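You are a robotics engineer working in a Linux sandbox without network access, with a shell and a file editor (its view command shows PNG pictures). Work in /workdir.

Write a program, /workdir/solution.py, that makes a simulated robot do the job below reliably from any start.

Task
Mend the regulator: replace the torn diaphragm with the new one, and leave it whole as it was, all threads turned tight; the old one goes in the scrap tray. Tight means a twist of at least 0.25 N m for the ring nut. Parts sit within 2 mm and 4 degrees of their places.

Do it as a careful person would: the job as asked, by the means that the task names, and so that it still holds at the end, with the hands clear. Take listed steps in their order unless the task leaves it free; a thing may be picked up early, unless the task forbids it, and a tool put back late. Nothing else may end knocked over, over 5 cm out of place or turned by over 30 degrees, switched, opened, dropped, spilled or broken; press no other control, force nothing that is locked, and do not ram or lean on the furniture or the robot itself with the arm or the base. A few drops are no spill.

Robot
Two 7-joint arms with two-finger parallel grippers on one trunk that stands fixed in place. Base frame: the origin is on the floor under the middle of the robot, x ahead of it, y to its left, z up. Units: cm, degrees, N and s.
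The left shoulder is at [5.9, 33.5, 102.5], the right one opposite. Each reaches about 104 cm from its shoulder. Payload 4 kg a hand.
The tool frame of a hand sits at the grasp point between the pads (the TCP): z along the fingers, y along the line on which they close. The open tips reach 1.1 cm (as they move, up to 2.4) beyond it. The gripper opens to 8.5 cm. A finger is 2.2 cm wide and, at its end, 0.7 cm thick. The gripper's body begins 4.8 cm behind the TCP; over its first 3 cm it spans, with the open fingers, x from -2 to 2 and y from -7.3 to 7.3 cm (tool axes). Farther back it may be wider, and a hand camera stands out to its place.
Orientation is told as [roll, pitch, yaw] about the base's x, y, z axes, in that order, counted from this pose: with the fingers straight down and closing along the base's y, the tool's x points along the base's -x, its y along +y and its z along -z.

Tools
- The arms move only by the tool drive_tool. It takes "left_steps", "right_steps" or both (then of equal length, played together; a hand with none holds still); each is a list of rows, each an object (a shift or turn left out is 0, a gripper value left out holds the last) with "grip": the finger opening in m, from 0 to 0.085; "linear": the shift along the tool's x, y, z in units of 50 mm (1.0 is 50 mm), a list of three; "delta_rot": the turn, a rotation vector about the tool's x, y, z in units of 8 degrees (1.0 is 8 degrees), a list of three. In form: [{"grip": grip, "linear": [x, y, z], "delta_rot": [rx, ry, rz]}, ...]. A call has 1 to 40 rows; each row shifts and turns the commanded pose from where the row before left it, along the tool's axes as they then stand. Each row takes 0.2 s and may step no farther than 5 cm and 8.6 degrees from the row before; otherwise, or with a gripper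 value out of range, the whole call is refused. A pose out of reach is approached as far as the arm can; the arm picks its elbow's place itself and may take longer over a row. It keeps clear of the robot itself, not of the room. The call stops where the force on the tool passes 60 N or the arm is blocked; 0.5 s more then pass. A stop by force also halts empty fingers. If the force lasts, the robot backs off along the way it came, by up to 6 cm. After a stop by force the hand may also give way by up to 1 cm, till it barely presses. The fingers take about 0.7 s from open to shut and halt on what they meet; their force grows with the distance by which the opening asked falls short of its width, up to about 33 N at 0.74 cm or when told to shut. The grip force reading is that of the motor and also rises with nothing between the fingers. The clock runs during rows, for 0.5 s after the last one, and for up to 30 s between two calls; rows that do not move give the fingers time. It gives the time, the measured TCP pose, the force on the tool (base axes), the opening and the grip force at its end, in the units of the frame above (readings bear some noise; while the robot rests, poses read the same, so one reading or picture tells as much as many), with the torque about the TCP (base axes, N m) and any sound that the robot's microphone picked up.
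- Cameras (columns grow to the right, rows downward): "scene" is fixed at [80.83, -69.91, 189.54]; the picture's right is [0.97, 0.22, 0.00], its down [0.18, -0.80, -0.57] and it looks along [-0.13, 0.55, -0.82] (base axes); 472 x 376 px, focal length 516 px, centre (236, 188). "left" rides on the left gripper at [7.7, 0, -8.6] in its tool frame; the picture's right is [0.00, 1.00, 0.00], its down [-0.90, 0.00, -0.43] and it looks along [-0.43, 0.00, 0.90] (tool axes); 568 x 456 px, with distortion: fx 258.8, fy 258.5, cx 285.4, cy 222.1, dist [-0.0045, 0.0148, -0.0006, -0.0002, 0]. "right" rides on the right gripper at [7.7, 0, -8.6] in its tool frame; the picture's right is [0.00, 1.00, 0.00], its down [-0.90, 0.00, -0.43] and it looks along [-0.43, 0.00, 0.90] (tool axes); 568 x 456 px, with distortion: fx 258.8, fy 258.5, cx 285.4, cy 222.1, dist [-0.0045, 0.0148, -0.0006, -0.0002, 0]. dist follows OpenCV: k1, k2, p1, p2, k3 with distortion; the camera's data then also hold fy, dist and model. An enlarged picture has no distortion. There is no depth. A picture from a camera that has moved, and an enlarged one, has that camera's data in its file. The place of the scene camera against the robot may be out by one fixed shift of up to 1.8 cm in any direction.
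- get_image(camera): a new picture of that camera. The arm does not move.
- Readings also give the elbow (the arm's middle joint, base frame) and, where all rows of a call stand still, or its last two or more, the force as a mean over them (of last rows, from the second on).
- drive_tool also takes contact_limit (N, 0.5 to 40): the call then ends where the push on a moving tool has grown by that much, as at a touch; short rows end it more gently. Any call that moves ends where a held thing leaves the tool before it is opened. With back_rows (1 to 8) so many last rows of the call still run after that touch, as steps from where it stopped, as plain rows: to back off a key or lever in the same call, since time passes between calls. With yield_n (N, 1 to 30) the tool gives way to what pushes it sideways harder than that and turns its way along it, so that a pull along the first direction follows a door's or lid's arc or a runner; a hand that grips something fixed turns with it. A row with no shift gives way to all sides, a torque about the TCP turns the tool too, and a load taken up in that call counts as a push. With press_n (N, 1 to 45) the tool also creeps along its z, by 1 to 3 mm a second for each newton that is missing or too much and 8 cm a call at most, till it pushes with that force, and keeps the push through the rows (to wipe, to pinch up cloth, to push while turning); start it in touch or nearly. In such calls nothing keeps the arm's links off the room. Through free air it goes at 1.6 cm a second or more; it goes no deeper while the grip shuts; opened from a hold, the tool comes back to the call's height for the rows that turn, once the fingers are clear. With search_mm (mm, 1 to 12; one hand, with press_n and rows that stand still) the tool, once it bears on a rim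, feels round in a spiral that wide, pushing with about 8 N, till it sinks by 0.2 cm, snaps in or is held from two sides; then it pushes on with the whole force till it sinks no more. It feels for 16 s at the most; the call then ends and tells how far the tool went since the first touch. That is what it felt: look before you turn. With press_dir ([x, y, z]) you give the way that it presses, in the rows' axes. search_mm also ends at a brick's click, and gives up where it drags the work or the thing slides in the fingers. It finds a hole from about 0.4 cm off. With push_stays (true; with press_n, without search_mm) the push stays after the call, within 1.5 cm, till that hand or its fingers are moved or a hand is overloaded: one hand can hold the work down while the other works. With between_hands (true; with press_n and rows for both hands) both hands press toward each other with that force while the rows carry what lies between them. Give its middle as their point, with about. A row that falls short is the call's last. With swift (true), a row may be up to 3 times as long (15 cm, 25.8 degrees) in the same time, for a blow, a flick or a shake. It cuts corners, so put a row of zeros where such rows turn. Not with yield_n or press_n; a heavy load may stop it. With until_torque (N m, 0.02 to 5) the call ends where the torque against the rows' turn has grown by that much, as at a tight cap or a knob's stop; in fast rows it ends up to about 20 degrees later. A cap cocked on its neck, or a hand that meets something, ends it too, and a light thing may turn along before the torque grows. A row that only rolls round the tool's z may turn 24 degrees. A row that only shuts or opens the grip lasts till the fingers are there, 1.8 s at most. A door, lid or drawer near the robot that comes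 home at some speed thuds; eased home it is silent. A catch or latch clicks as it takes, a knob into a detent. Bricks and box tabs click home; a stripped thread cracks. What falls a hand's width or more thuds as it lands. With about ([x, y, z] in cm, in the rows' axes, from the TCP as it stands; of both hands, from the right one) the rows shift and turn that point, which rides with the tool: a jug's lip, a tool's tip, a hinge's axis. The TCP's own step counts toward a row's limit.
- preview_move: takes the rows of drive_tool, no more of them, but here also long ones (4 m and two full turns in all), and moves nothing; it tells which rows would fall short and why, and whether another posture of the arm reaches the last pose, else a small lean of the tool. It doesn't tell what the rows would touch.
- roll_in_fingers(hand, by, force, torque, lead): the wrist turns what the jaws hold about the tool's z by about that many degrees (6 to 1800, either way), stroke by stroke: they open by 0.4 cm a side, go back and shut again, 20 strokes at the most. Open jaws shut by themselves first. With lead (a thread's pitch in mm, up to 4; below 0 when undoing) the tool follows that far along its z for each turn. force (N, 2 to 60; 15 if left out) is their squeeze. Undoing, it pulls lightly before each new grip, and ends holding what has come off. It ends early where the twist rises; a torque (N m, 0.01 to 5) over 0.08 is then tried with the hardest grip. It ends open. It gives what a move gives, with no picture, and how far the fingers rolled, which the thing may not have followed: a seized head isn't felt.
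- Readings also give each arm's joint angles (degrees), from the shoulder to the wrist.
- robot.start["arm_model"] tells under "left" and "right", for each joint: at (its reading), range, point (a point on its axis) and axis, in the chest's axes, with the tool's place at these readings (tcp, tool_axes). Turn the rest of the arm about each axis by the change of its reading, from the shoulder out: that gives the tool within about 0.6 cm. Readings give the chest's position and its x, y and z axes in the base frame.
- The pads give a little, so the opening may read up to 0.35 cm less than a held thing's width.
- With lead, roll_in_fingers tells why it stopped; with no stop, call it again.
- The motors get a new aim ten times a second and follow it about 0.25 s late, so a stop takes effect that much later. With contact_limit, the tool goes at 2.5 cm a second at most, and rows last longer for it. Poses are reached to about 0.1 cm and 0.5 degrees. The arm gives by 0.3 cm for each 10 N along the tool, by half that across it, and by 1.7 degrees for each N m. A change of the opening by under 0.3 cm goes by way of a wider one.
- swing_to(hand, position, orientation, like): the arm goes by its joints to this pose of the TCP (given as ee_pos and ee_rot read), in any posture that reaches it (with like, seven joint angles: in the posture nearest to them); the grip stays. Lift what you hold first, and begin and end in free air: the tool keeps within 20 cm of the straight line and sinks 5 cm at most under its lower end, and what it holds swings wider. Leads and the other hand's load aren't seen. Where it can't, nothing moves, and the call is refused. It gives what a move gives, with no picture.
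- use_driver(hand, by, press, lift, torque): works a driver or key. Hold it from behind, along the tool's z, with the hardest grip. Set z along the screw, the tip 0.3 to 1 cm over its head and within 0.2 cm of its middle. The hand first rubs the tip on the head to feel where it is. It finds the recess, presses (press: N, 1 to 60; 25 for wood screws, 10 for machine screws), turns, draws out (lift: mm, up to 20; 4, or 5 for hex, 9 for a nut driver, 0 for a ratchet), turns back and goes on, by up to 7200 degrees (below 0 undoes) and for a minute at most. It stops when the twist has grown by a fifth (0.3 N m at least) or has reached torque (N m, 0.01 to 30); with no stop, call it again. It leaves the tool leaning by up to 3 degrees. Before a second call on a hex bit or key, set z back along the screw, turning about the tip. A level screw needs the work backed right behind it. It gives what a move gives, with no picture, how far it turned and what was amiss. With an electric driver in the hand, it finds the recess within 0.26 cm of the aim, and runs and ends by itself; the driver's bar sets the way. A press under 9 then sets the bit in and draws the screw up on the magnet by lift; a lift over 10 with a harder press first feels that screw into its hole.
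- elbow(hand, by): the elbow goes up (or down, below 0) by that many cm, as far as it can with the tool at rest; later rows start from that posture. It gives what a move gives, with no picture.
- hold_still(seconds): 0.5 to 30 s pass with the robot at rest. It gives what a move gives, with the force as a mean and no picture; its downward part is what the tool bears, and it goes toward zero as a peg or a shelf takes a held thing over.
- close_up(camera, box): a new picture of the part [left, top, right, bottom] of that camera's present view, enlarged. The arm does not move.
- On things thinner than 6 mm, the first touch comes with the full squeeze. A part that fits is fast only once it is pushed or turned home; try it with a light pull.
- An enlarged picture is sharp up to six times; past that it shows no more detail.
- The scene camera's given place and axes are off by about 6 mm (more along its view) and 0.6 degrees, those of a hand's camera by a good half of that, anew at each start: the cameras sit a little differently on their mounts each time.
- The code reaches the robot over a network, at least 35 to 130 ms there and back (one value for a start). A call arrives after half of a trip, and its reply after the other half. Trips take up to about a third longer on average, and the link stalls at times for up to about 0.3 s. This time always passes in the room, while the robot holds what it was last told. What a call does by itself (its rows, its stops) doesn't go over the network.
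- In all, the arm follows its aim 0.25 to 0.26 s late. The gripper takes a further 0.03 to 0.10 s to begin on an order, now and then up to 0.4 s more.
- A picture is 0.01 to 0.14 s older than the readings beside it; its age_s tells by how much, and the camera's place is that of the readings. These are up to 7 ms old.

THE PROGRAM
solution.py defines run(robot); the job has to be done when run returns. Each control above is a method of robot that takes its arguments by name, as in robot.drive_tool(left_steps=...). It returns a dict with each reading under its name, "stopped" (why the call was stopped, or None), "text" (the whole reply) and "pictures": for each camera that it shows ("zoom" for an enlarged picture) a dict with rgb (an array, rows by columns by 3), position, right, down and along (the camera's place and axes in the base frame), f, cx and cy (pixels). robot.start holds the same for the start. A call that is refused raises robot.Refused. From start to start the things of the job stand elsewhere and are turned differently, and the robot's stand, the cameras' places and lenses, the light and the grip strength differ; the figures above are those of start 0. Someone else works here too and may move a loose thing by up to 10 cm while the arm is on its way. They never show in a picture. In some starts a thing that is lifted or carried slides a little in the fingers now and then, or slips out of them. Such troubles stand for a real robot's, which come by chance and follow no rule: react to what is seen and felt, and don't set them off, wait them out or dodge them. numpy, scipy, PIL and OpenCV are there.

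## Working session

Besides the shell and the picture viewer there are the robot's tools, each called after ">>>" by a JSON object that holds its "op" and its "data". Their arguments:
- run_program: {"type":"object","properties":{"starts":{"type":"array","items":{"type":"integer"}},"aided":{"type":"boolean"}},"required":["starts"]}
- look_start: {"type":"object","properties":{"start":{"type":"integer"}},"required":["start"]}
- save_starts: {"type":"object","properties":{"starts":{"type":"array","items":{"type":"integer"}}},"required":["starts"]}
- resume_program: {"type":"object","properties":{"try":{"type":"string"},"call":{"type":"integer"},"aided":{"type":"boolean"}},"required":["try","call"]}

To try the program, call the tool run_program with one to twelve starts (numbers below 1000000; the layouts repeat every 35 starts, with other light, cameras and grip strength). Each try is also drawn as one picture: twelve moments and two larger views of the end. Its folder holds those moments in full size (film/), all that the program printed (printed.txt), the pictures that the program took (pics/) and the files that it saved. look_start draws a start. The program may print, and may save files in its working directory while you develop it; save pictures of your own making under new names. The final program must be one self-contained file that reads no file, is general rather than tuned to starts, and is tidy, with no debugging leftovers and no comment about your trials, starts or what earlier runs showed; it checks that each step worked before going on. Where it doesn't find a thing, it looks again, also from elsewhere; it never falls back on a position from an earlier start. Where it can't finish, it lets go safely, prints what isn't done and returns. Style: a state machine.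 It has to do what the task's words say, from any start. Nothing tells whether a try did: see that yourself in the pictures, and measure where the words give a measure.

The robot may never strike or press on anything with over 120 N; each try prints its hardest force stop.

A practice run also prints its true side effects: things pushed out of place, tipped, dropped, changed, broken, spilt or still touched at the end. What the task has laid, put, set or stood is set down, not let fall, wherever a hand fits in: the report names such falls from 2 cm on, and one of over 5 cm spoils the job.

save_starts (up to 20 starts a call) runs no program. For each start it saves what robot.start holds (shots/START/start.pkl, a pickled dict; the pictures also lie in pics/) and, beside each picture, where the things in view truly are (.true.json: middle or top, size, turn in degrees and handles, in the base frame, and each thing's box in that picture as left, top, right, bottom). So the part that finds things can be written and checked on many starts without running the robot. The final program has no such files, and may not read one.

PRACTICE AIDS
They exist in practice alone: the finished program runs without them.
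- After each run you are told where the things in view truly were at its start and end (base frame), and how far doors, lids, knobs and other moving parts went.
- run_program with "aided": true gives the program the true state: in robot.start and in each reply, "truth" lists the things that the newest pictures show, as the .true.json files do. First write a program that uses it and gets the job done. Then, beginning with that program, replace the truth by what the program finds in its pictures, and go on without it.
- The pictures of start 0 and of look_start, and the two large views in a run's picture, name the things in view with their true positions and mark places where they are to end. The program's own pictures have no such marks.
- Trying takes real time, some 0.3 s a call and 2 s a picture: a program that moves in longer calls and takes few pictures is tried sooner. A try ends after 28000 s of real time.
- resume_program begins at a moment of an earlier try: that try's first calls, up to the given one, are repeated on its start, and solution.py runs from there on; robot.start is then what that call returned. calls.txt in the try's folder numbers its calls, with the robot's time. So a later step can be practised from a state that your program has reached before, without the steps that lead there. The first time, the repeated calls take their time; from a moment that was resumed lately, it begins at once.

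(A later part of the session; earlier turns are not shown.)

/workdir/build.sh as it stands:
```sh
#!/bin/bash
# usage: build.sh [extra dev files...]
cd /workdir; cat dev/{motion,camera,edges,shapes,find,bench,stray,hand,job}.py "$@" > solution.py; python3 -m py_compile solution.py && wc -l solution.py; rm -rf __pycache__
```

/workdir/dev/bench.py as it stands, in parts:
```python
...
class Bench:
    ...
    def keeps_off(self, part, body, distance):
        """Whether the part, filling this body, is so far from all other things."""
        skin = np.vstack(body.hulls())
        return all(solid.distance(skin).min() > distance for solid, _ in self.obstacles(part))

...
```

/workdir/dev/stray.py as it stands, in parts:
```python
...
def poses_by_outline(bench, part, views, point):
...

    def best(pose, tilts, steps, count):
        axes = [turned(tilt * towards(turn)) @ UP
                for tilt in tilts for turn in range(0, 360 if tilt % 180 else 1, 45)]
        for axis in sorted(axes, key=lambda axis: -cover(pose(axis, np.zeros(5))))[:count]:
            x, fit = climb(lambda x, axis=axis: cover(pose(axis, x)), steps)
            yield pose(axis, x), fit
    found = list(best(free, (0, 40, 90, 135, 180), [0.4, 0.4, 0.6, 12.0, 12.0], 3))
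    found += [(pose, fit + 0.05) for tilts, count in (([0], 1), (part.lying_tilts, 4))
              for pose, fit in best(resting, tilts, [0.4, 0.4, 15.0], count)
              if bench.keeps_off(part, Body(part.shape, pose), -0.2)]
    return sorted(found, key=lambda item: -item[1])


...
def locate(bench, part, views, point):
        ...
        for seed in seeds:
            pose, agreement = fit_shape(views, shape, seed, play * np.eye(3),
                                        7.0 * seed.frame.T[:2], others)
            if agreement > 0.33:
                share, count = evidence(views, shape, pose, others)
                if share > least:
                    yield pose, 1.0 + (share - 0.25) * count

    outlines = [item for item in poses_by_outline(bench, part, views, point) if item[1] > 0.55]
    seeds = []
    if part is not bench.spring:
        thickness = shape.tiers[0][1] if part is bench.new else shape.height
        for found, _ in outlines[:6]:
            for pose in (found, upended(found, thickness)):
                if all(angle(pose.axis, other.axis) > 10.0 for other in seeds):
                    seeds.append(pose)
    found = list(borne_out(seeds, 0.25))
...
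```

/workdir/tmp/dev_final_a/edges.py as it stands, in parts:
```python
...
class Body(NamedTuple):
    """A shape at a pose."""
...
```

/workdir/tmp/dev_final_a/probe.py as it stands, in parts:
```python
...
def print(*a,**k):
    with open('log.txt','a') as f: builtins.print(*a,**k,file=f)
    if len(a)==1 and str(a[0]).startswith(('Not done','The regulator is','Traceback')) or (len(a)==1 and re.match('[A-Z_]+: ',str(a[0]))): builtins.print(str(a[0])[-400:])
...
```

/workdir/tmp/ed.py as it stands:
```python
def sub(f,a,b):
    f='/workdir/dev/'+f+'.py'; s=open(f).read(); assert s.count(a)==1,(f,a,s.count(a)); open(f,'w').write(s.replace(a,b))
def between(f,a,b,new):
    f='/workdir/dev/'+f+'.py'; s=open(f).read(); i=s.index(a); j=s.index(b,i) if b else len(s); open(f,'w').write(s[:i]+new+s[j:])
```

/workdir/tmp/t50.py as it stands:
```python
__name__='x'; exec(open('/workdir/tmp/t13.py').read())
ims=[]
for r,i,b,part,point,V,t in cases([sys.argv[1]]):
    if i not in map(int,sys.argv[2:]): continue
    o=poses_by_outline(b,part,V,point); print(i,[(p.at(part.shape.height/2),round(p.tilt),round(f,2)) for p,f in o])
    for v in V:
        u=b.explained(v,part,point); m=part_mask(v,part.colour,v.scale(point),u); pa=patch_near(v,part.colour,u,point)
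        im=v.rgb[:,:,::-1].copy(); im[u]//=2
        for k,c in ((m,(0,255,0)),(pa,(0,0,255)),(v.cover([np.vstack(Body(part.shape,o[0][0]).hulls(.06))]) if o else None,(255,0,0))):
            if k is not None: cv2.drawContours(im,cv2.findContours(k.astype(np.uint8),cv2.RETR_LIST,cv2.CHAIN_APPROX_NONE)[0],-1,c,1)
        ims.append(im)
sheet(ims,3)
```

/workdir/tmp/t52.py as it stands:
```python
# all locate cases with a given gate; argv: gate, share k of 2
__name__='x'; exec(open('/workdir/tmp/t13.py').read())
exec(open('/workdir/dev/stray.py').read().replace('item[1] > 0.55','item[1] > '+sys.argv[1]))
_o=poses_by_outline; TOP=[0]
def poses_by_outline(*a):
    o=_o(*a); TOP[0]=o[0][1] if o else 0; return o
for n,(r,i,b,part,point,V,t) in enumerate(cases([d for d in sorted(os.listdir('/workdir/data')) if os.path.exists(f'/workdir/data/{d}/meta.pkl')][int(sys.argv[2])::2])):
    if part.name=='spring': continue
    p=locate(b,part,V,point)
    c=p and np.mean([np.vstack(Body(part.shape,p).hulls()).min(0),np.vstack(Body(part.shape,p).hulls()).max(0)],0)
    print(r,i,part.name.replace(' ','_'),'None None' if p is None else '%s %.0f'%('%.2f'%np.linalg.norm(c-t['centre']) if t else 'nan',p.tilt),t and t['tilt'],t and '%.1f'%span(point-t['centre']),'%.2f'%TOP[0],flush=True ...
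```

```bash
cd /workdir; cat /tmp/bash_jobs.1000/b3d0cd9783d4/std*; cat tmp/g0.txt tmp/g1.txt | sort -s -k1,1 > tmp/g.txt; echo "-- accepted with low outline fit"; awk '$4!="None" && $8<0.62' tmp/g.txt; echo "-- missed though near"; awk '$4=="None" && $7!="None" && $7<3' tmp/g.txt; echo "-- wrong"; awk '$4!="None" && ($4=="nan" || $4>0.75 || ($5-$6)^2>150)' tmp/g.txt; echo "-- rejected with some outline"; awk '$4=="None" && $8>0.25' tmp/g.txt
```

```text
  154 tmp/g0.txt
  186 tmp/g1.txt
  340 total
-- accepted with low outline fit
035_start14 50 torn_diaphragm 0.06 0 0 1.5 0.00
037_start3 58 torn_diaphragm 0.19 1 0 0.1 0.00
043_start0 72 torn_diaphragm 0.11 1 0 0.1 0.00
043_start1 44 torn_diaphragm 0.12 0 0 0.0 0.00
043_start7 60 torn_diaphragm 0.08 0 0 0.1 0.00
043_start73 35 torn_diaphragm 0.16 1 0 0.1 0.00
045_start89 32 bonnet 0.11 0 0 0.1 0.61
056_start0 41 bonnet 0.11 1 0 0.1 0.59
-- missed though near
038_start78 46 bonnet None None 0 1.7 0.90
-- wrong
032_start0 51 torn_diaphragm nan 129 None None 0.88
032_start0 56 torn_diaphragm nan 129 None None 0.86
032_start0 62 torn_diaphragm nan 1 None None 1.01
035_start14 38 bonnet 0.98 35 32 0.9 0.68
056_start5 46 ring_nut nan 179 None None 1.00
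056_start9 74 ring_nut nan 179 None None 1.01
056_start9 79 ring_nut nan 179 None None 1.01
058_start81 46 ring_nut nan 180 None None 1.00
058_start81 74 ring_nut nan 179 None None 1.00
059_start11 79 ring_nut nan 179 None None 1.00
059_start14 64 ring_nut nan 179 None None 1.01
-- rejected with some outline
038_start78 46 bonnet None None 0 1.7 0.90
038_start79 18 new_diaphragm None None 0 10.0 0.54
047_start122 28 new_diaphragm None None 0 8.2 0.51
059_start5 46 ring_nut None None 180 9.1 0.59
```

```bash
cd /workdir && export OMP_NUM_THREADS=1; grep "059_start13" tmp/g.txt; grep -B3 -A4 "LOCATE#46" data/038_start78/log.txt | cut -c1-170; python3 tmp/t50.py 038_start78 46; cp tmp/a.png tmp/b.png; python3 tmp/t50.py 059_start5 46; python3 -c "
import cv2,numpy as np
cv2.imwrite('/workdir/tmp/a.png',np.vstack([cv2.imread('/workdir/tmp/b.png'),cv2.imread('/workdir/tmp/a.png')]))"
```

```text
059_start13 18 new_diaphragm 0.12 2 0 0.1 1.00
059_start13 36 ring_nut 0.05 179 180 0.5 1.00
059_start13 47 ring_nut None None 180 37.2 0.00
059_start13 52 ring_nut 0.01 179 180 6.1 1.03
059_start13 55 ring_nut 0.05 179 180 0.1 0.99
059_start13 62 ring_nut 0.04 179 180 0.2 1.00
059_start13 73 ring_nut None None 180 37.3 0.00
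059_start13 78 ring_nut 0.10 179 180 6.5 1.02
059_start13 81 ring_nut 0.03 179 180 7.3 1.03
059_start13 84 ring_nut 0.04 179 180 0.1 1.00
059_start13 87 ring_nut 0.02 179 180 4.6 1.00
059_start13 90 ring_nut 0.03 179 180 0.0 0.99
059_start13 97 ring_nut 0.05 179 180 0.2 1.00
059_start13 108 ring_nut None None 180 17.0 0.00
059_start13 111 ring_nut None None 180 37.2 0.00
059_start13 116 ring_nut 0.09 180 180 6.4 1.02
059_start13 119 ring_nut 0.06 178 180 7.9 1.03
059_start13 122 ring_nut 0.07 179 180 0.1 0.99
    fit#46 bonnet 1 q 0.75 d [ 0.   -0.01  0.  ] tilt 0.1 err [ 0.05  0.03 -0.11] 
    fit#46 bonnet 1 q 0.79 d [-0.01  0.01 -0.  ] tilt 0.1 err [ 0.04  0.04 -0.11] 
    fit#46 bonnet 1 q 0.79 d [0.01 0.   0.  ] tilt 0.1 err [ 0.06  0.04 -0.11] 
  LOCATE#46 bonnet at [74.1  25.14 74.48] -> (array([75.54, 24.14, 76.19]), 'tilt 0') true ([75.5, 24.1, 76.4], 0) 6.4s
375 LAY_ASIDE bonnet
    fit#47 bonnet 1 q 0.86 d [ 0.05 -0.01  0.  ] tilt 0.1 err [ 0.1   0.03 -0.11] 
    drop left [71.34 17.96 73.98] slant 45 lean 45 twist 13
    lower -0.08
46 [(array([75.3 , 24.08, 74.73]), 18, np.float64(0.9)), (array([75.25, 24.08, 75.25]), 16, np.float64(0.89)), (array([75.35, 24.18, 75.48]), 166, np.float64(0.89))]
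46 [(array([80.54,  9.17, 76.84]), 13, np.float64(0.59)), (array([79.74,  8.37, 76.68]), 90, np.float64(0.55)), (array([79.79,  8.37, 76.66]), 90, np.float64(0.55)), (array([79.79,  8.37, 76.66]), 90, np.float64(0.55)), (array([80.14,  8.87, 77.74]), 147, np.float64(0.54)), (array([79.94,  8.97, 78.49]), 146, np.float64(0.53)), (array([75.59, 10.17, 74.77]), 0, np.float64(0.38)), (array([75.54, 10.17, 74.78]), 180, np.float64(0.38))]
```

View /workdir/tmp/a.png

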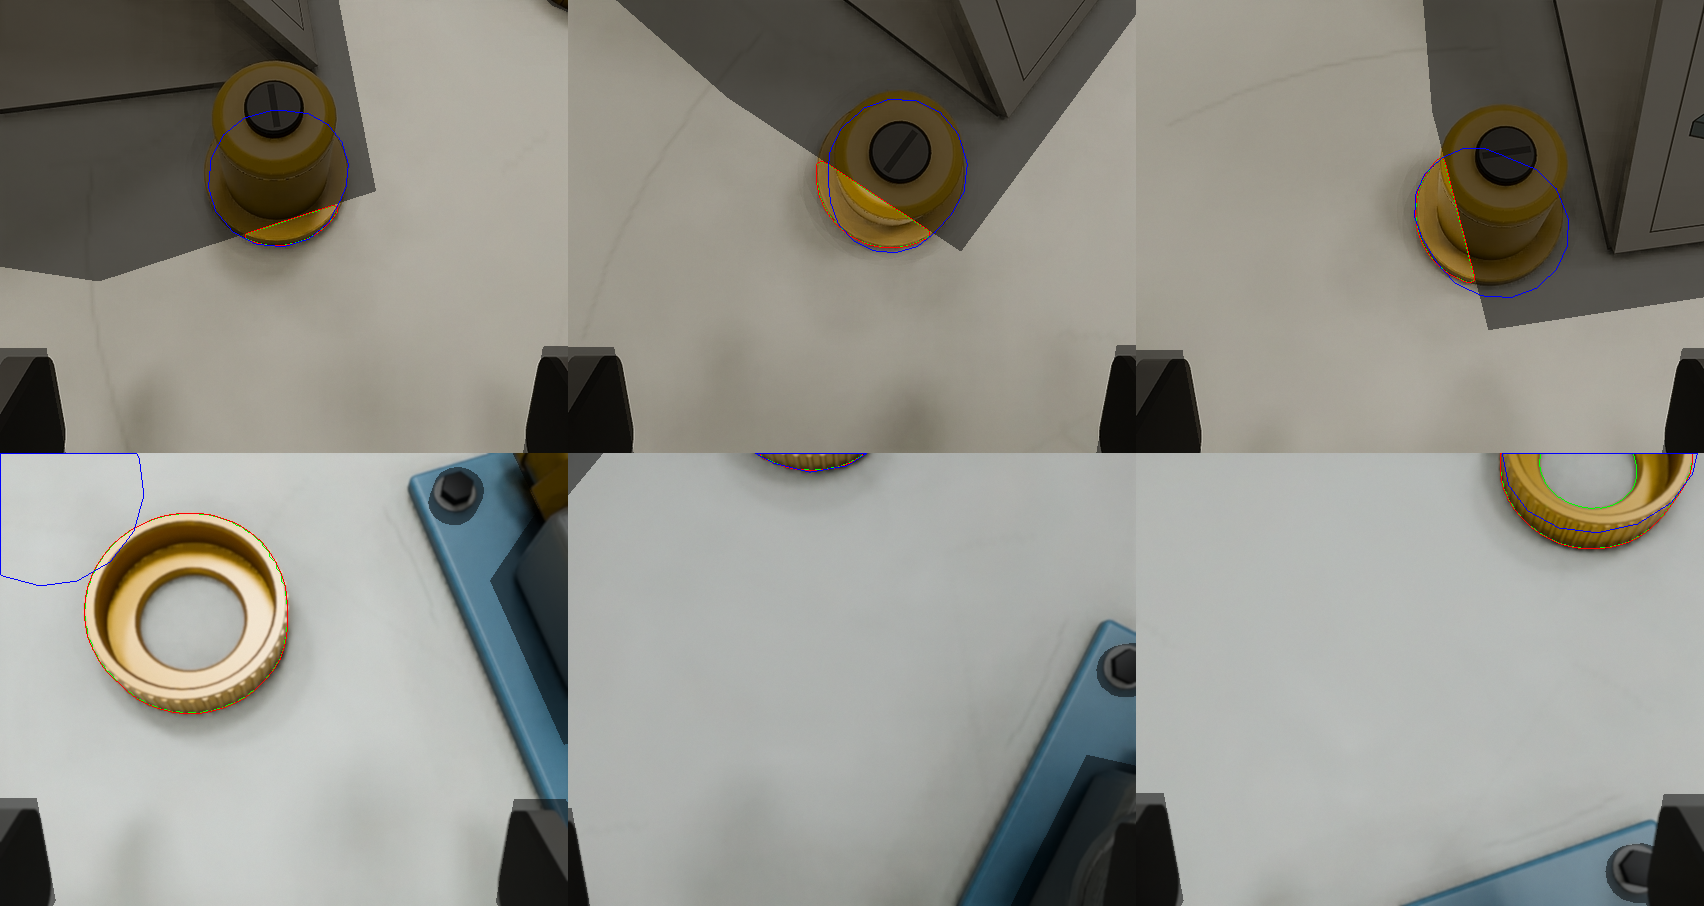

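```bash
cd /workdir/tmp && cat > e.py <<'EOF'
from ed import *
sub('stray','''    found += [(pose, fit + 0.05) for tilts, count in (([0], 1), (part.lying_tilts, 4))
              for pose, fit in best(resting, tilts, [0.4, 0.4, 15.0], count)
              if bench.keeps_off(part, Body(part.shape, pose), -0.2)]
''','''    found += [(pose, fit + 0.05 * bench.keeps_off(part, Body(part.shape, pose), -0.2))
              for tilts, count in (([0], 1), (part.lying_tilts, 4))
              for pose, fit in best(resting, tilts, [0.4, 0.4, 15.0], count)]
''')
sub('stray','item[1] > 0.55','item[1] > 0.3')
EOF
python3 e.py; cd ..
sed -i "s/^exec(open('\/workdir\/dev\/stray.py').*$//; s/    if part.name=='spring': continue//" tmp/t52.py; export OMP_NUM_THREADS=1; python3 tmp/t52.py x 0 > tmp/h0.txt 2>&1 & python3 tmp/t52.py x 1 > tmp/h1.txt 2>&1; wait; wc -l tmp/h0.txt tmp/h1.txt
```

```text
Still running in the background as job /tmp/bash_jobs.1000/e6496dcef375 (pid 12727).
```

```bash
cd /workdir; cat tmp/h0.txt tmp/h1.txt | sort -s -k1,1 > tmp/h.txt; wc -l tmp/h.txt; echo "-- missed though near"; awk '$4=="None" && $7!="None" && $7<3' tmp/h.txt; echo "-- wrong"; awk '$4!="None" && ($4=="nan" || $4>0.75 || (($5-$6)^2>150))' tmp/h.txt; echo "-- rejected with some outline"; awk '$4=="None" && $8>0.53' tmp/h.txt; echo "-- changed against g"; python3 - <<'EOF'
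g={tuple(l.split()[:2]):l.split() for l in open('/workdir/tmp/o_new.txt')}
g.update({tuple(l.split()[:2]):l.split() for l in open('/workdir/tmp/g.txt')})
for l in open('/workdir/tmp/h.txt'):
    a=l.split(); b=g.get(tuple(a[:2]))
    if b and ((a[3]=='None')!=(b[3]=='None') or a[3]!='None' and (abs(float(a[3])-float(b[3]))>.1 or abs(float(a[4])-float(b[4]))>5)): print(b,'->',a[3:])
EOF
```

```text
416 tmp/h.txt
-- missed though near
033_start1 70 spring None None 38 1.5 0.00
-- wrong
032_start0 51 torn_diaphragm nan 129 None None 0.88
032_start0 56 torn_diaphragm nan 129 None None 0.86
032_start0 62 torn_diaphragm nan 1 None None 1.01
035_start14 38 bonnet 0.98 35 32 0.9 0.68
056_start5 46 ring_nut nan 179 None None 1.00
056_start9 74 ring_nut nan 179 None None 1.01
056_start9 79 ring_nut nan 179 None None 1.01
058_start81 46 ring_nut nan 180 None None 1.00
058_start81 74 ring_nut nan 179 None None 1.00
059_start11 79 ring_nut nan 179 None None 1.00
059_start14 64 ring_nut nan 179 None None 1.01
-- rejected with some outline
038_start79 18 new_diaphragm None None 0 10.0 0.54
059_start5 46 ring_nut None None 180 9.1 0.59
-- changed against g
['038_start78', '46', 'bonnet', 'None', 'None', '0', '1.7', '0.90'] -> ['0.14', '0', '0', '1.7', '0.94']
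```

```bash
cd /workdir && ./build.sh && awk 'length>100' solution.py | wc -l && python3 -m pyflakes solution.py 2>&1 | head; diff tmp/final_a.py solution.py; cp solution.py tmp/final_b.py; rm -rf tmp/dev_final_b; cp -r dev tmp/dev_final_b; python3 -c "print([s%35 for s in (13448,14500,15538,16576,17614,18652,19690,20728,21766,22804,23842,24880)])"
```

```text
2261 solution.py
0
python3.13: No module named pyflakes
376,378c376,377
<         if pale.mean() > 0.05:
<             cast = np.median(rgb[pale], 0)
<             rgb *= cast.mean() / cast
---
>         white = np.median(rgb[pale], 0) if pale.mean() > 0.05 else np.full(3, 170.0)
>         rgb *= white.mean() / white
385c384,385
<                 "grey": (depth < 0.25) | ~lit}
---
>                 "grey": (depth < 0.25) | ~lit,
>                 "shade": (depth < 0.3) & (value < 0.85 * white.mean())}
692c692
<                    (2.47, -0.01, 0.0, ANY)))
---
>                    (2.55, -0.01, 0.0, ANY)))
708a709
> BOLT = Shape(tiers=((0.5, 1.0, 0.0, 0.6),), rings=())
1017c1018
<                         (Grip(5.68, 0.8, 0.55), Grip(1.6, 0.8, -0.5, True)), 50.0, (85.0, 180.0))
---
>                         (Grip(5.68, 0.8, 0.55), Grip(1.6, 0.8, -0.5, True)), 50.0, (90.0, 180.0))
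1104a1106,1109
>     def bolts(self):
>         places = placed(mirrored([(5.38, 2.68, 0.0)]), self.foot, np.array(self.yaw))
>         return [Body(BOLT, Pose(place)) for place in places]
> 
1146c1151
<         solids = self.housing() + self.bodies(without)
---
>         solids = self.housing() + self.bolts() + self.bodies(without)
1224c1229
<         mask, thinnest = view.colours[colour], 0.25
---
>         mask, thinnest = view.colours[colour] & ~view.colours["shade"], 0.25
1292,1294c1297,1299
<     found += [(pose, fit + 0.05) for tilts, count in (([0], 1), (part.lying_tilts, 4))
<               for pose, fit in best(resting, tilts, [0.4, 0.4, 15.0], count)
<               if bench.keeps_off(part, Body(part.shape, pose), -0.2)]
---
>     found += [(pose, fit + 0.05 * bench.keeps_off(part, Body(part.shape, pose), -0.2))
>               for tilts, count in (([0], 1), (part.lying_tilts, 4))
>               for pose, fit in best(resting, tilts, [0.4, 0.4, 15.0], count)]
1326a1332,1340
> def plainness(views, pose):
>     """How much the nut's top looks like a plain face (over 0) or like its hollow underside."""
>     top = pose.at(NUT.height)
>     spokes = np.array([pose.frame @ towards(turn) for turn in range(0, 360, 6)])
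>     face = top + np.linspace(1.85, 2.6, 6)[:, None, None] * spokes
>     return sum(0.1 - np.median(np.ptp(view.lookup(view.tones[..., 0], view.project(face)), axis=0))
>                for view in views if unit(view.position - top) @ pose.axis > 0.12)
> 
> 
1356c1370
<     outlines = [item for item in poses_by_outline(bench, part, views, point) if item[1] > 0.55]
---
>     outlines = [item for item in poses_by_outline(bench, part, views, point) if item[1] > 0.3]
1373c1387,1390
<             return upended(pose, shape.height) if part is bench.spring and pose.tilt > 90 else pose
---
>             other = upended(pose, shape.height)
>             if part is bench.nut and abs(pose.tilt - 90.0) < 30.0:  # its edges look alike
>                 return other if plainness(views, other) > plainness(views, pose) else pose
>             return other if part is bench.spring and pose.tilt > 90.0 else pose
1752c1769
< MOST_VISITS = 10   # to one state for one part
---
> MOST_VISITS = 16   # to one state for one part
[8, 10, 33, 21, 9, 32, 20, 8, 31, 19, 7, 30]
```

>>> {"op": "run_program", "data": {"starts": [13448,14500,15538,16576,17614,18652,19690,20728,21766,22804,23842,24880]}}

```text
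start 13448: the program ran to its end; ended at 515 s after 291 calls; force stops 0; side effects: none; picture: runs/060_start13448/film.png
truly, at the start (base frame, cm): diaphragm middle [69.0, -19.0, 75.1], turned -146.0 degrees; bonnet middle [64.3, 5.0, 82.3], turned -45.0 degrees; ring nut middle [64.3, 5.0, 80.2], turned -45.0 degrees; scrap tray top [77.4, -4.8, 74.4], turned -132.0 degrees; scrap tray middle [77.4, -4.8, 75.2], turned -132.0 degrees
truly, at the end (base frame, cm): bonnet middle [64.3, 4.9, 82.3], turned -45.0 degrees; ring nut middle [64.3, 5.0, 80.2], turned -22.0 degrees; torn diaphragm middle [77.3, -4.8, 75.5], turned -45.0 degrees; scrap tray top [77.5, -4.8, 74.4], turned -132.0 degrees
truly, parts that move: brown kit box inner wall turns from 90 (shut) to 0 (open) degrees: 0 at the start, 0 to 0 on the way, 0 at the end; brown kit box right front ear turns from 90 (shut) to 0 (open) degrees: -0 at the start, -0 to -0 on the way, -0 at the end
The regulator is mended.

start 14500: the program ran to its end; ended at 550 s after 322 calls; force stops 0; side effects: none; picture: runs/060_start14500/film.png
truly, at the start (base frame, cm): diaphragm middle [56.7, -1.3, 75.1], turned 156.0 degrees; bonnet middle [64.3, 5.0, 82.3], turned -45.0 degrees; ring nut middle [64.3, 5.0, 80.2], turned -45.0 degrees; scrap tray top [75.5, -20.5, 74.4], turned -82.0 degrees
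truly, at the end (base frame, cm): bonnet middle [64.3, 5.0, 82.3], turned -46.0 degrees; ring nut middle [64.3, 5.0, 80.2], turned -22.0 degrees; torn diaphragm middle [75.6, -20.5, 75.5], turned -45.0 degrees; scrap tray top [75.5, -20.5, 74.4], turned -82.0 degrees
truly, parts that move: brown kit box inner wall turns from 90 (shut) to 0 (open) degrees: 0 at the start, 0 to 0 on the way, 0 at the end; brown kit box wall top turns from 90 (shut) to 0 (open) degrees: -0 at the start, -0 to -0 on the way, -0 at the end; brown kit box front wall turns from 90 (shut) to 0 (open) degrees: -0 at the start, -0 to -0 on the way, -0 at the end
FIT: the fingers met something on the way to the ring nut
The regulator is mended.

start 15538: the program ran to its end; ended at 531 s after 300 calls; force stops 0; side effects: none; picture: runs/060_start15538/film.png
truly, at the start (base frame, cm): diaphragm middle [70.2, -20.9, 75.1], turned -25.0 degrees; bonnet middle [64.3, 5.0, 82.3], turned -45.0 degrees; ring nut middle [64.3, 5.0, 80.2], turned -45.0 degrees; scrap tray top [84.7, -8.9, 74.4], turned 86.0 degrees
truly, at the end (base frame, cm): bonnet middle [64.4, 5.0, 82.3], turned -45.0 degrees; ring nut middle [64.3, 5.0, 80.2], turned 98.0 degrees; torn diaphragm middle [84.7, -8.8, 75.5], turned -45.0 degrees; scrap tray top [84.7, -8.9, 74.4], turned 85.0 degrees
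truly, parts that move: brown kit box inner wall turns from 90 (shut) to 0 (open) degrees: 0 at the start, 0 to 0 on the way, 0 at the end; brown kit box right front ear turns from 90 (shut) to 0 (open) degrees: -0 at the start, -0 to -0 on the way, -0 at the end; brown kit box wall top turns from 90 (shut) to 0 (open) degrees: -0 at the start, -0 to -0 on the way, -0 at the end; brown kit box front wall turns from 90 (shut) to 0 (open) degrees: -0 at the start, -0 to -0 on the way, -0 at the end
The regulator is mended.

start 16576: the program ran to its end; ended at 527 s after 296 calls; force stops 0; side effects: none; picture: runs/060_start16576/film.png
truly, at the start (base frame, cm): diaphragm middle [69.2, -8.5, 75.1], turned 58.0 degrees; bonnet middle [64.3, 5.0, 82.3], turned -45.0 degrees; ring nut middle [64.3, 5.0, 80.2], turned -45.0 degrees; scrap tray top [82.7, -22.3, 74.4], turned -53.0 degrees; regulator leaflet middle [89.0, 16.3, 87.3], turned -45.0 degrees
truly, at the end (base frame, cm): bonnet middle [64.4, 5.0, 82.3], turned -43.0 degrees; ring nut middle [64.3, 5.0, 80.2], turned 112.0 degrees; torn diaphragm middle [82.7, -22.1, 75.5], turned -45.0 degrees; scrap tray top [82.7, -22.3, 74.4], turned -53.0 degrees
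truly, parts that move: brown kit box inner wall turns from 90 (shut) to 0 (open) degrees: 0 at the start, 0 to 0 on the way, 0 at the end; brown kit box wall top turns from 90 (shut) to 0 (open) degrees: -0 at the start, -0 to -0 on the way, -0 at the end; brown kit box right front ear turns from 90 (shut) to 0 (open) degrees: -0 at the start, -0 to -0 on the way, -0 at the end; brown kit box front wall turns from 90 (shut) to 0 (open) degrees: -0 at the start, -0 to -0 on the way, -0 at the end; brown kit box left front ear turns from 90 (shut) to 0 (open) degrees: -0 at the start, -0 to -0 on the way, -0 at the end
The regulator is mended.

start 17614: the program ran to its end; ended at 626 s after 369 calls; force stops 0; side effects: none; picture: runs/060_start17614/film.png
truly, at the start (base frame, cm): diaphragm middle [71.8, 1.0, 75.1], turned -152.0 degrees; bonnet middle [60.8, 1.4, 82.3], turned -45.0 degrees; ring nut middle [60.8, 1.4, 80.2], turned -45.0 degrees; scrap tray top [74.7, -13.6, 74.4], turned 108.0 degrees; scrap tray middle [74.7, -13.6, 75.2], turned 108.0 degrees
truly, at the end (base frame, cm): bonnet middle [60.8, 1.4, 82.3], turned -46.0 degrees; ring nut middle [60.8, 1.4, 80.2], turned -24.0 degrees; torn diaphragm middle [74.6, -13.7, 75.5], turned -45.0 degrees; scrap tray top [74.7, -13.6, 74.4], turned 108.0 degrees
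truly, parts that move: brown kit box inner wall turns from 90 (shut) to 0 (open) degrees: 0 at the start, 0 to 0 on the way, 0 at the end; brown kit box wall top turns from 90 (shut) to 0 (open) degrees: -0 at the start, -0 to -0 on the way, -0 at the end
LAY_ASIDE: something is in the way of the bonnet
LAY_ASIDE: the spring is not in the fingers
The regulator is mended.

start 18652: the program ran to its end; ended at 498 s after 291 calls; force stops 0; side effects: none; picture: runs/060_start18652/film.png
truly, at the start (base frame, cm): diaphragm middle [76.4, -18.2, 75.1], turned 120.0 degrees; bonnet middle [64.3, 5.0, 82.3], turned -45.0 degrees; ring nut middle [64.3, 5.0, 80.2], turned -45.0 degrees; scrap tray top [77.8, -4.2, 74.4], turned -28.0 degrees
truly, at the end (base frame, cm): bonnet middle [64.4, 5.0, 82.3], turned -45.0 degrees; ring nut middle [64.3, 5.0, 80.2], turned 113.0 degrees; torn diaphragm middle [77.8, -4.2, 75.5], turned -45.0 degrees; scrap tray top [77.8, -4.2, 74.4], turned -28.0 degrees
truly, parts that move: brown kit box inner wall turns from 90 (shut) to 0 (open) degrees: 0 at the start, 0 to 0 on the way, 0 at the end; brown kit box wall top turns from 90 (shut) to 0 (open) degrees: -0 at the start, -0 to -0 on the way, -0 at the end; brown kit box front wall turns from 90 (shut) to 0 (open) degrees: -0 at the start, -0 to -0 on the way, -0 at the end; brown kit box right front ear turns from 90 (shut) to 0 (open) degrees: -0 at the start, -0 to -0 on the way, -0 at the end
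The regulator is mended.

start 19690: the program ran to its end; ended at 487 s after 286 calls; force stops 0; side effects: none; picture: runs/060_start19690/film.png
truly, at the start (base frame, cm): diaphragm middle [58.2, -9.4, 75.1], turned 41.0 degrees; bonnet middle [64.3, 5.0, 82.3], turned -45.0 degrees; ring nut middle [64.3, 5.0, 80.2], turned -45.0 degrees; scrap tray top [88.9, -18.5, 74.4], turned -35.0 degrees
truly, at the end (base frame, cm): bonnet middle [64.3, 5.0, 82.3], turned -44.0 degrees; ring nut middle [64.3, 5.0, 80.2], turned -21.0 degrees; torn diaphragm middle [88.7, -18.5, 75.5], turned -45.0 degrees; scrap tray top [88.9, -18.5, 74.4], turned -35.0 degrees
truly, parts that move: brown kit box inner wall turns from 90 (shut) to 0 (open) degrees: 0 at the start, 0 to 0 on the way, 0 at the end; brown kit box wall top turns from 90 (shut) to 0 (open) degrees: -0 at the start, -0 to -0 on the way, -0 at the end; brown kit box front wall turns from 90 (shut) to 0 (open) degrees: -0 at the start, -0 to -0 on the way, -0 at the end; brown kit box left front ear turns from 90 (shut) to 0 (open) degrees: -0 at the start, -0 to -0 on the way, -0 at the end; brown kit box right front ear turns from 90 (shut) to 0 (open) degrees: -0 at the start, -0 to -0 on the way, -0 at the end
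The regulator is mended.

start 20728: the program ran to its end; ended at 502 s after 289 calls; force stops 0; side effects: none; picture: runs/060_start20728/film.png
truly, at the start (base frame, cm): diaphragm middle [69.0, -19.0, 75.1], turned -146.0 degrees; bonnet middle [64.3, 5.0, 82.3], turned -45.0 degrees; ring nut middle [64.3, 5.0, 80.2], turned -45.0 degrees; scrap tray top [77.4, -4.8, 74.4], turned -132.0 degrees
truly, at the end (base frame, cm): bonnet middle [64.3, 5.0, 82.3], turned -45.0 degrees; ring nut middle [64.3, 5.0, 80.2], turned -24.0 degrees; torn diaphragm middle [77.3, -4.9, 75.5], turned -44.0 degrees; scrap tray top [77.4, -4.8, 74.4], turned -132.0 degrees
truly, parts that move: brown kit box inner wall turns from 90 (shut) to 0 (open) degrees: 0 at the start, 0 to 0 on the way, 0 at the end
The regulator is mended.

start 21766: the program ran to its end; ended at 488 s after 285 calls; force stops 0; side effects: none; picture: runs/060_start21766/film.png
truly, at the start (base frame, cm): diaphragm middle [65.1, -13.7, 75.1], turned -46.0 degrees; bonnet middle [60.8, 1.4, 82.3], turned -45.0 degrees; ring nut middle [60.8, 1.4, 80.2], turned -45.0 degrees; scrap tray top [76.9, -32.4, 74.4], turned -49.0 degrees
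truly, at the end (base frame, cm): bonnet middle [60.8, 1.4, 82.3], turned -45.0 degrees; ring nut middle [60.8, 1.4, 80.2], turned -99.0 degrees; torn diaphragm middle [76.9, -32.5, 75.5], turned -45.0 degrees; scrap tray top [76.9, -32.4, 74.4], turned -49.0 degrees
truly, parts that move: brown kit box inner wall turns from 90 (shut) to 0 (open) degrees: 0 at the start, 0 to 0 on the way, 0 at the end; brown kit box right front ear turns from 90 (shut) to 0 (open) degrees: -0 at the start, -0 to -0 on the way, -0 at the end; brown kit box front wall turns from 90 (shut) to 0 (open) degrees: -0 at the start, -0 to -0 on the way, -0 at the end; brown kit box left front ear turns from 90 (shut) to 0 (open) degrees: -0 at the start, -0 to -0 on the way, -0 at the end; brown kit box right side turns from 90 (shut) to 0 (open) degrees: 0 at the start, 0 to 0 on the way, 0 at the end
The regulator is mended.

start 22804: the program ran to its end; ended at 520 s after 311 calls; force stops 0; side effects: none; picture: runs/060_start22804/film.png
truly, at the start (base frame, cm): diaphragm middle [71.8, -10.2, 75.1], turned -136.0 degrees; bonnet middle [64.3, 5.0, 82.3], turned -45.0 degrees; ring nut middle [64.3, 5.0, 80.2], turned -45.0 degrees; scrap tray top [87.6, -5.1, 74.4], turned -37.0 degrees
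truly, at the end (base frame, cm): bonnet middle [64.4, 4.9, 82.3], turned -44.0 degrees; ring nut middle [64.3, 5.0, 80.2], turned -25.0 degrees; torn diaphragm middle [87.8, -5.3, 75.5], turned -45.0 degrees; scrap tray top [87.6, -5.1, 74.4], turned -37.0 degrees
truly, parts that move: brown kit box inner wall turns from 90 (shut) to 0 (open) degrees: 0 at the start, 0 to 0 on the way, 0 at the end; brown kit box wall top turns from 90 (shut) to 0 (open) degrees: -0 at the start, -0 to -0 on the way, -0 at the end; brown kit box left front ear turns from 90 (shut) to 0 (open) degrees: -0 at the start, -0 to -0 on the way, -0 at the end
LAY_ASIDE: the ring nut is not in the fingers
The regulator is mended.

start 23842: the program ran to its end; ended at 519 s after 294 calls; force stops 0; side effects: none; picture: runs/060_start23842/film.png
truly, at the start (base frame, cm): diaphragm middle [55.6, -9.6, 75.1], turned 0.0 degrees; bonnet middle [60.8, 1.4, 82.3], turned -45.0 degrees; ring nut middle [60.8, 1.4, 80.2], turned -45.0 degrees; scrap tray top [70.8, -15.8, 74.4], turned -51.0 degrees; scrap tray middle [70.8, -15.8, 75.2], turned -51.0 degrees
truly, at the end (base frame, cm): bonnet middle [60.8, 1.4, 82.3], turned -45.0 degrees; ring nut middle [60.8, 1.4, 80.2], turned -37.0 degrees; torn diaphragm middle [70.7, -15.8, 75.5], turned -44.0 degrees; scrap tray top [70.8, -15.8, 74.4], turned -51.0 degrees
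truly, parts that move: brown kit box inner wall turns from 90 (shut) to 0 (open) degrees: 0 at the start, 0 to 0 on the way, 0 at the end
The regulator is mended.

start 24880: the program ran to its end; ended at 511 s after 296 calls; force stops 0; side effects: none; picture: runs/060_start24880/film.png
truly, at the start (base frame, cm): diaphragm middle [64.6, -13.6, 75.1], turned 67.0 degrees; bonnet middle [64.3, 4.9, 82.3], turned -45.0 degrees; ring nut middle [64.3, 4.9, 80.2], turned -45.0 degrees; scrap tray top [75.8, -5.8, 74.4], turned 149.0 degrees
truly, at the end (base frame, cm): bonnet middle [64.3, 5.0, 82.3], turned -45.0 degrees; ring nut middle [64.3, 4.9, 80.2], turned -25.0 degrees; torn diaphragm middle [75.9, -6.0, 75.5], turned -45.0 degrees; scrap tray top [75.9, -5.9, 74.4], turned 149.0 degrees
The regulator is mended.
```

```bash
cd /workdir && ./keep.sh 060; cmp solution.py tmp/final_b.py && echo same; ls runs | tail -15; cat tmp/t40.py; cat tmp/t41.py
```

```text
3.2G
/dev/vda        252G   13G   69G  16% /
same
059_start14
059_start2041
059_start5
060_start13448
060_start14500
060_start15538
060_start16576
060_start17614
060_start18652
060_start19690
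060_start20728
060_start21766
060_start22804
060_start23842
060_start24880
import sys,glob,cv2,numpy as np,json
rows=[]
for d in sys.argv[1:]:
    fs=sorted(glob.glob(f'/workdir/runs/{d}/pics/*_zoom.png'))
    ims=[cv2.imread(f) for f in fs]
    def orange(im):
        h,s,v=cv2.split(cv2.cvtColor(im,cv2.COLOR_BGR2HSV)); return ((h>=5)&(h<=13)&(s>110)&(v>60)).mean()
    # last picture with much orange = spring seated on the new diaphragm
    k=max(i for i,im in enumerate(ims[:-4]) if orange(im)>0.01)
    pick=[k-2,k-1,k,k+1,k+4,len(ims)-2,len(ims)-1]
    t=[]
    for i in pick:
        im=cv2.resize(ims[i],(212,170),interpolation=cv2.INTER_AREA); cv2.putText(im,d[4:]+' '+fs[i].split('/')[-1][:3],(2,12),0,.42,(0,0,255),1); t.append(im)
    rows.append(np.hstack(t))
cv2.imwrite('/workdir/tmp/a.png',np.vstack(rows))
import sys,glob,cv2,numpy as np
d,a,b=sys.argv[1],int(sys.argv[2]),int(sys.argv[3]); t=[]; N=8
root='runs' if glob.glob(f'/workdir/runs/{d}/pics/*.png') else 'data'
for f in sorted(glob.glob(f'/workdir/{root}/{d}/pics/*.png')):
    n=int(f.split('/')[-1].split('_')[0])
    if a<=n<=b:
        im=cv2.resize(cv2.imread(f),(190,152),interpolation=cv2.INTER_AREA); cv2.putText(im,f.split('/')[-1][:-4],(2,12),0,.45,(0,0,255),1); t.append(im)
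while len(t)%N: t.append(np.zeros_like(t[0]))
cv2.imwrite('/workdir/tmp/'+(sys.argv[4] if len(sys.argv)>4 else 'a')+'.png',np.vstack([np.hstack(t[i:i+N]) for i in range(0,len(t),N)]))
```

```bash
cd /workdir && python3 tmp/t40.py 060_start13448 060_start14500 060_start15538 060_start16576 060_start17614 060_start18652 && cp tmp/a.png tmp/c1.png && python3 tmp/t40.py 060_start19690 060_start20728 060_start21766 060_start22804 060_start23842 060_start24880 && cp tmp/a.png tmp/c2.png; for s in 14500 17614 22804; do echo == $s; cat runs/060_start$s/printed.txt; ls runs/060_start$s/pics | wc -l; done
```

```text
== 14500
FIT: the fingers met something on the way to the ring nut
The regulator is mended.
126
== 17614
LAY_ASIDE: something is in the way of the bonnet
LAY_ASIDE: the spring is not in the fingers
The regulator is mended.
150
== 22804
LAY_ASIDE: the ring nut is not in the fingers
The regulator is mended.
124
```

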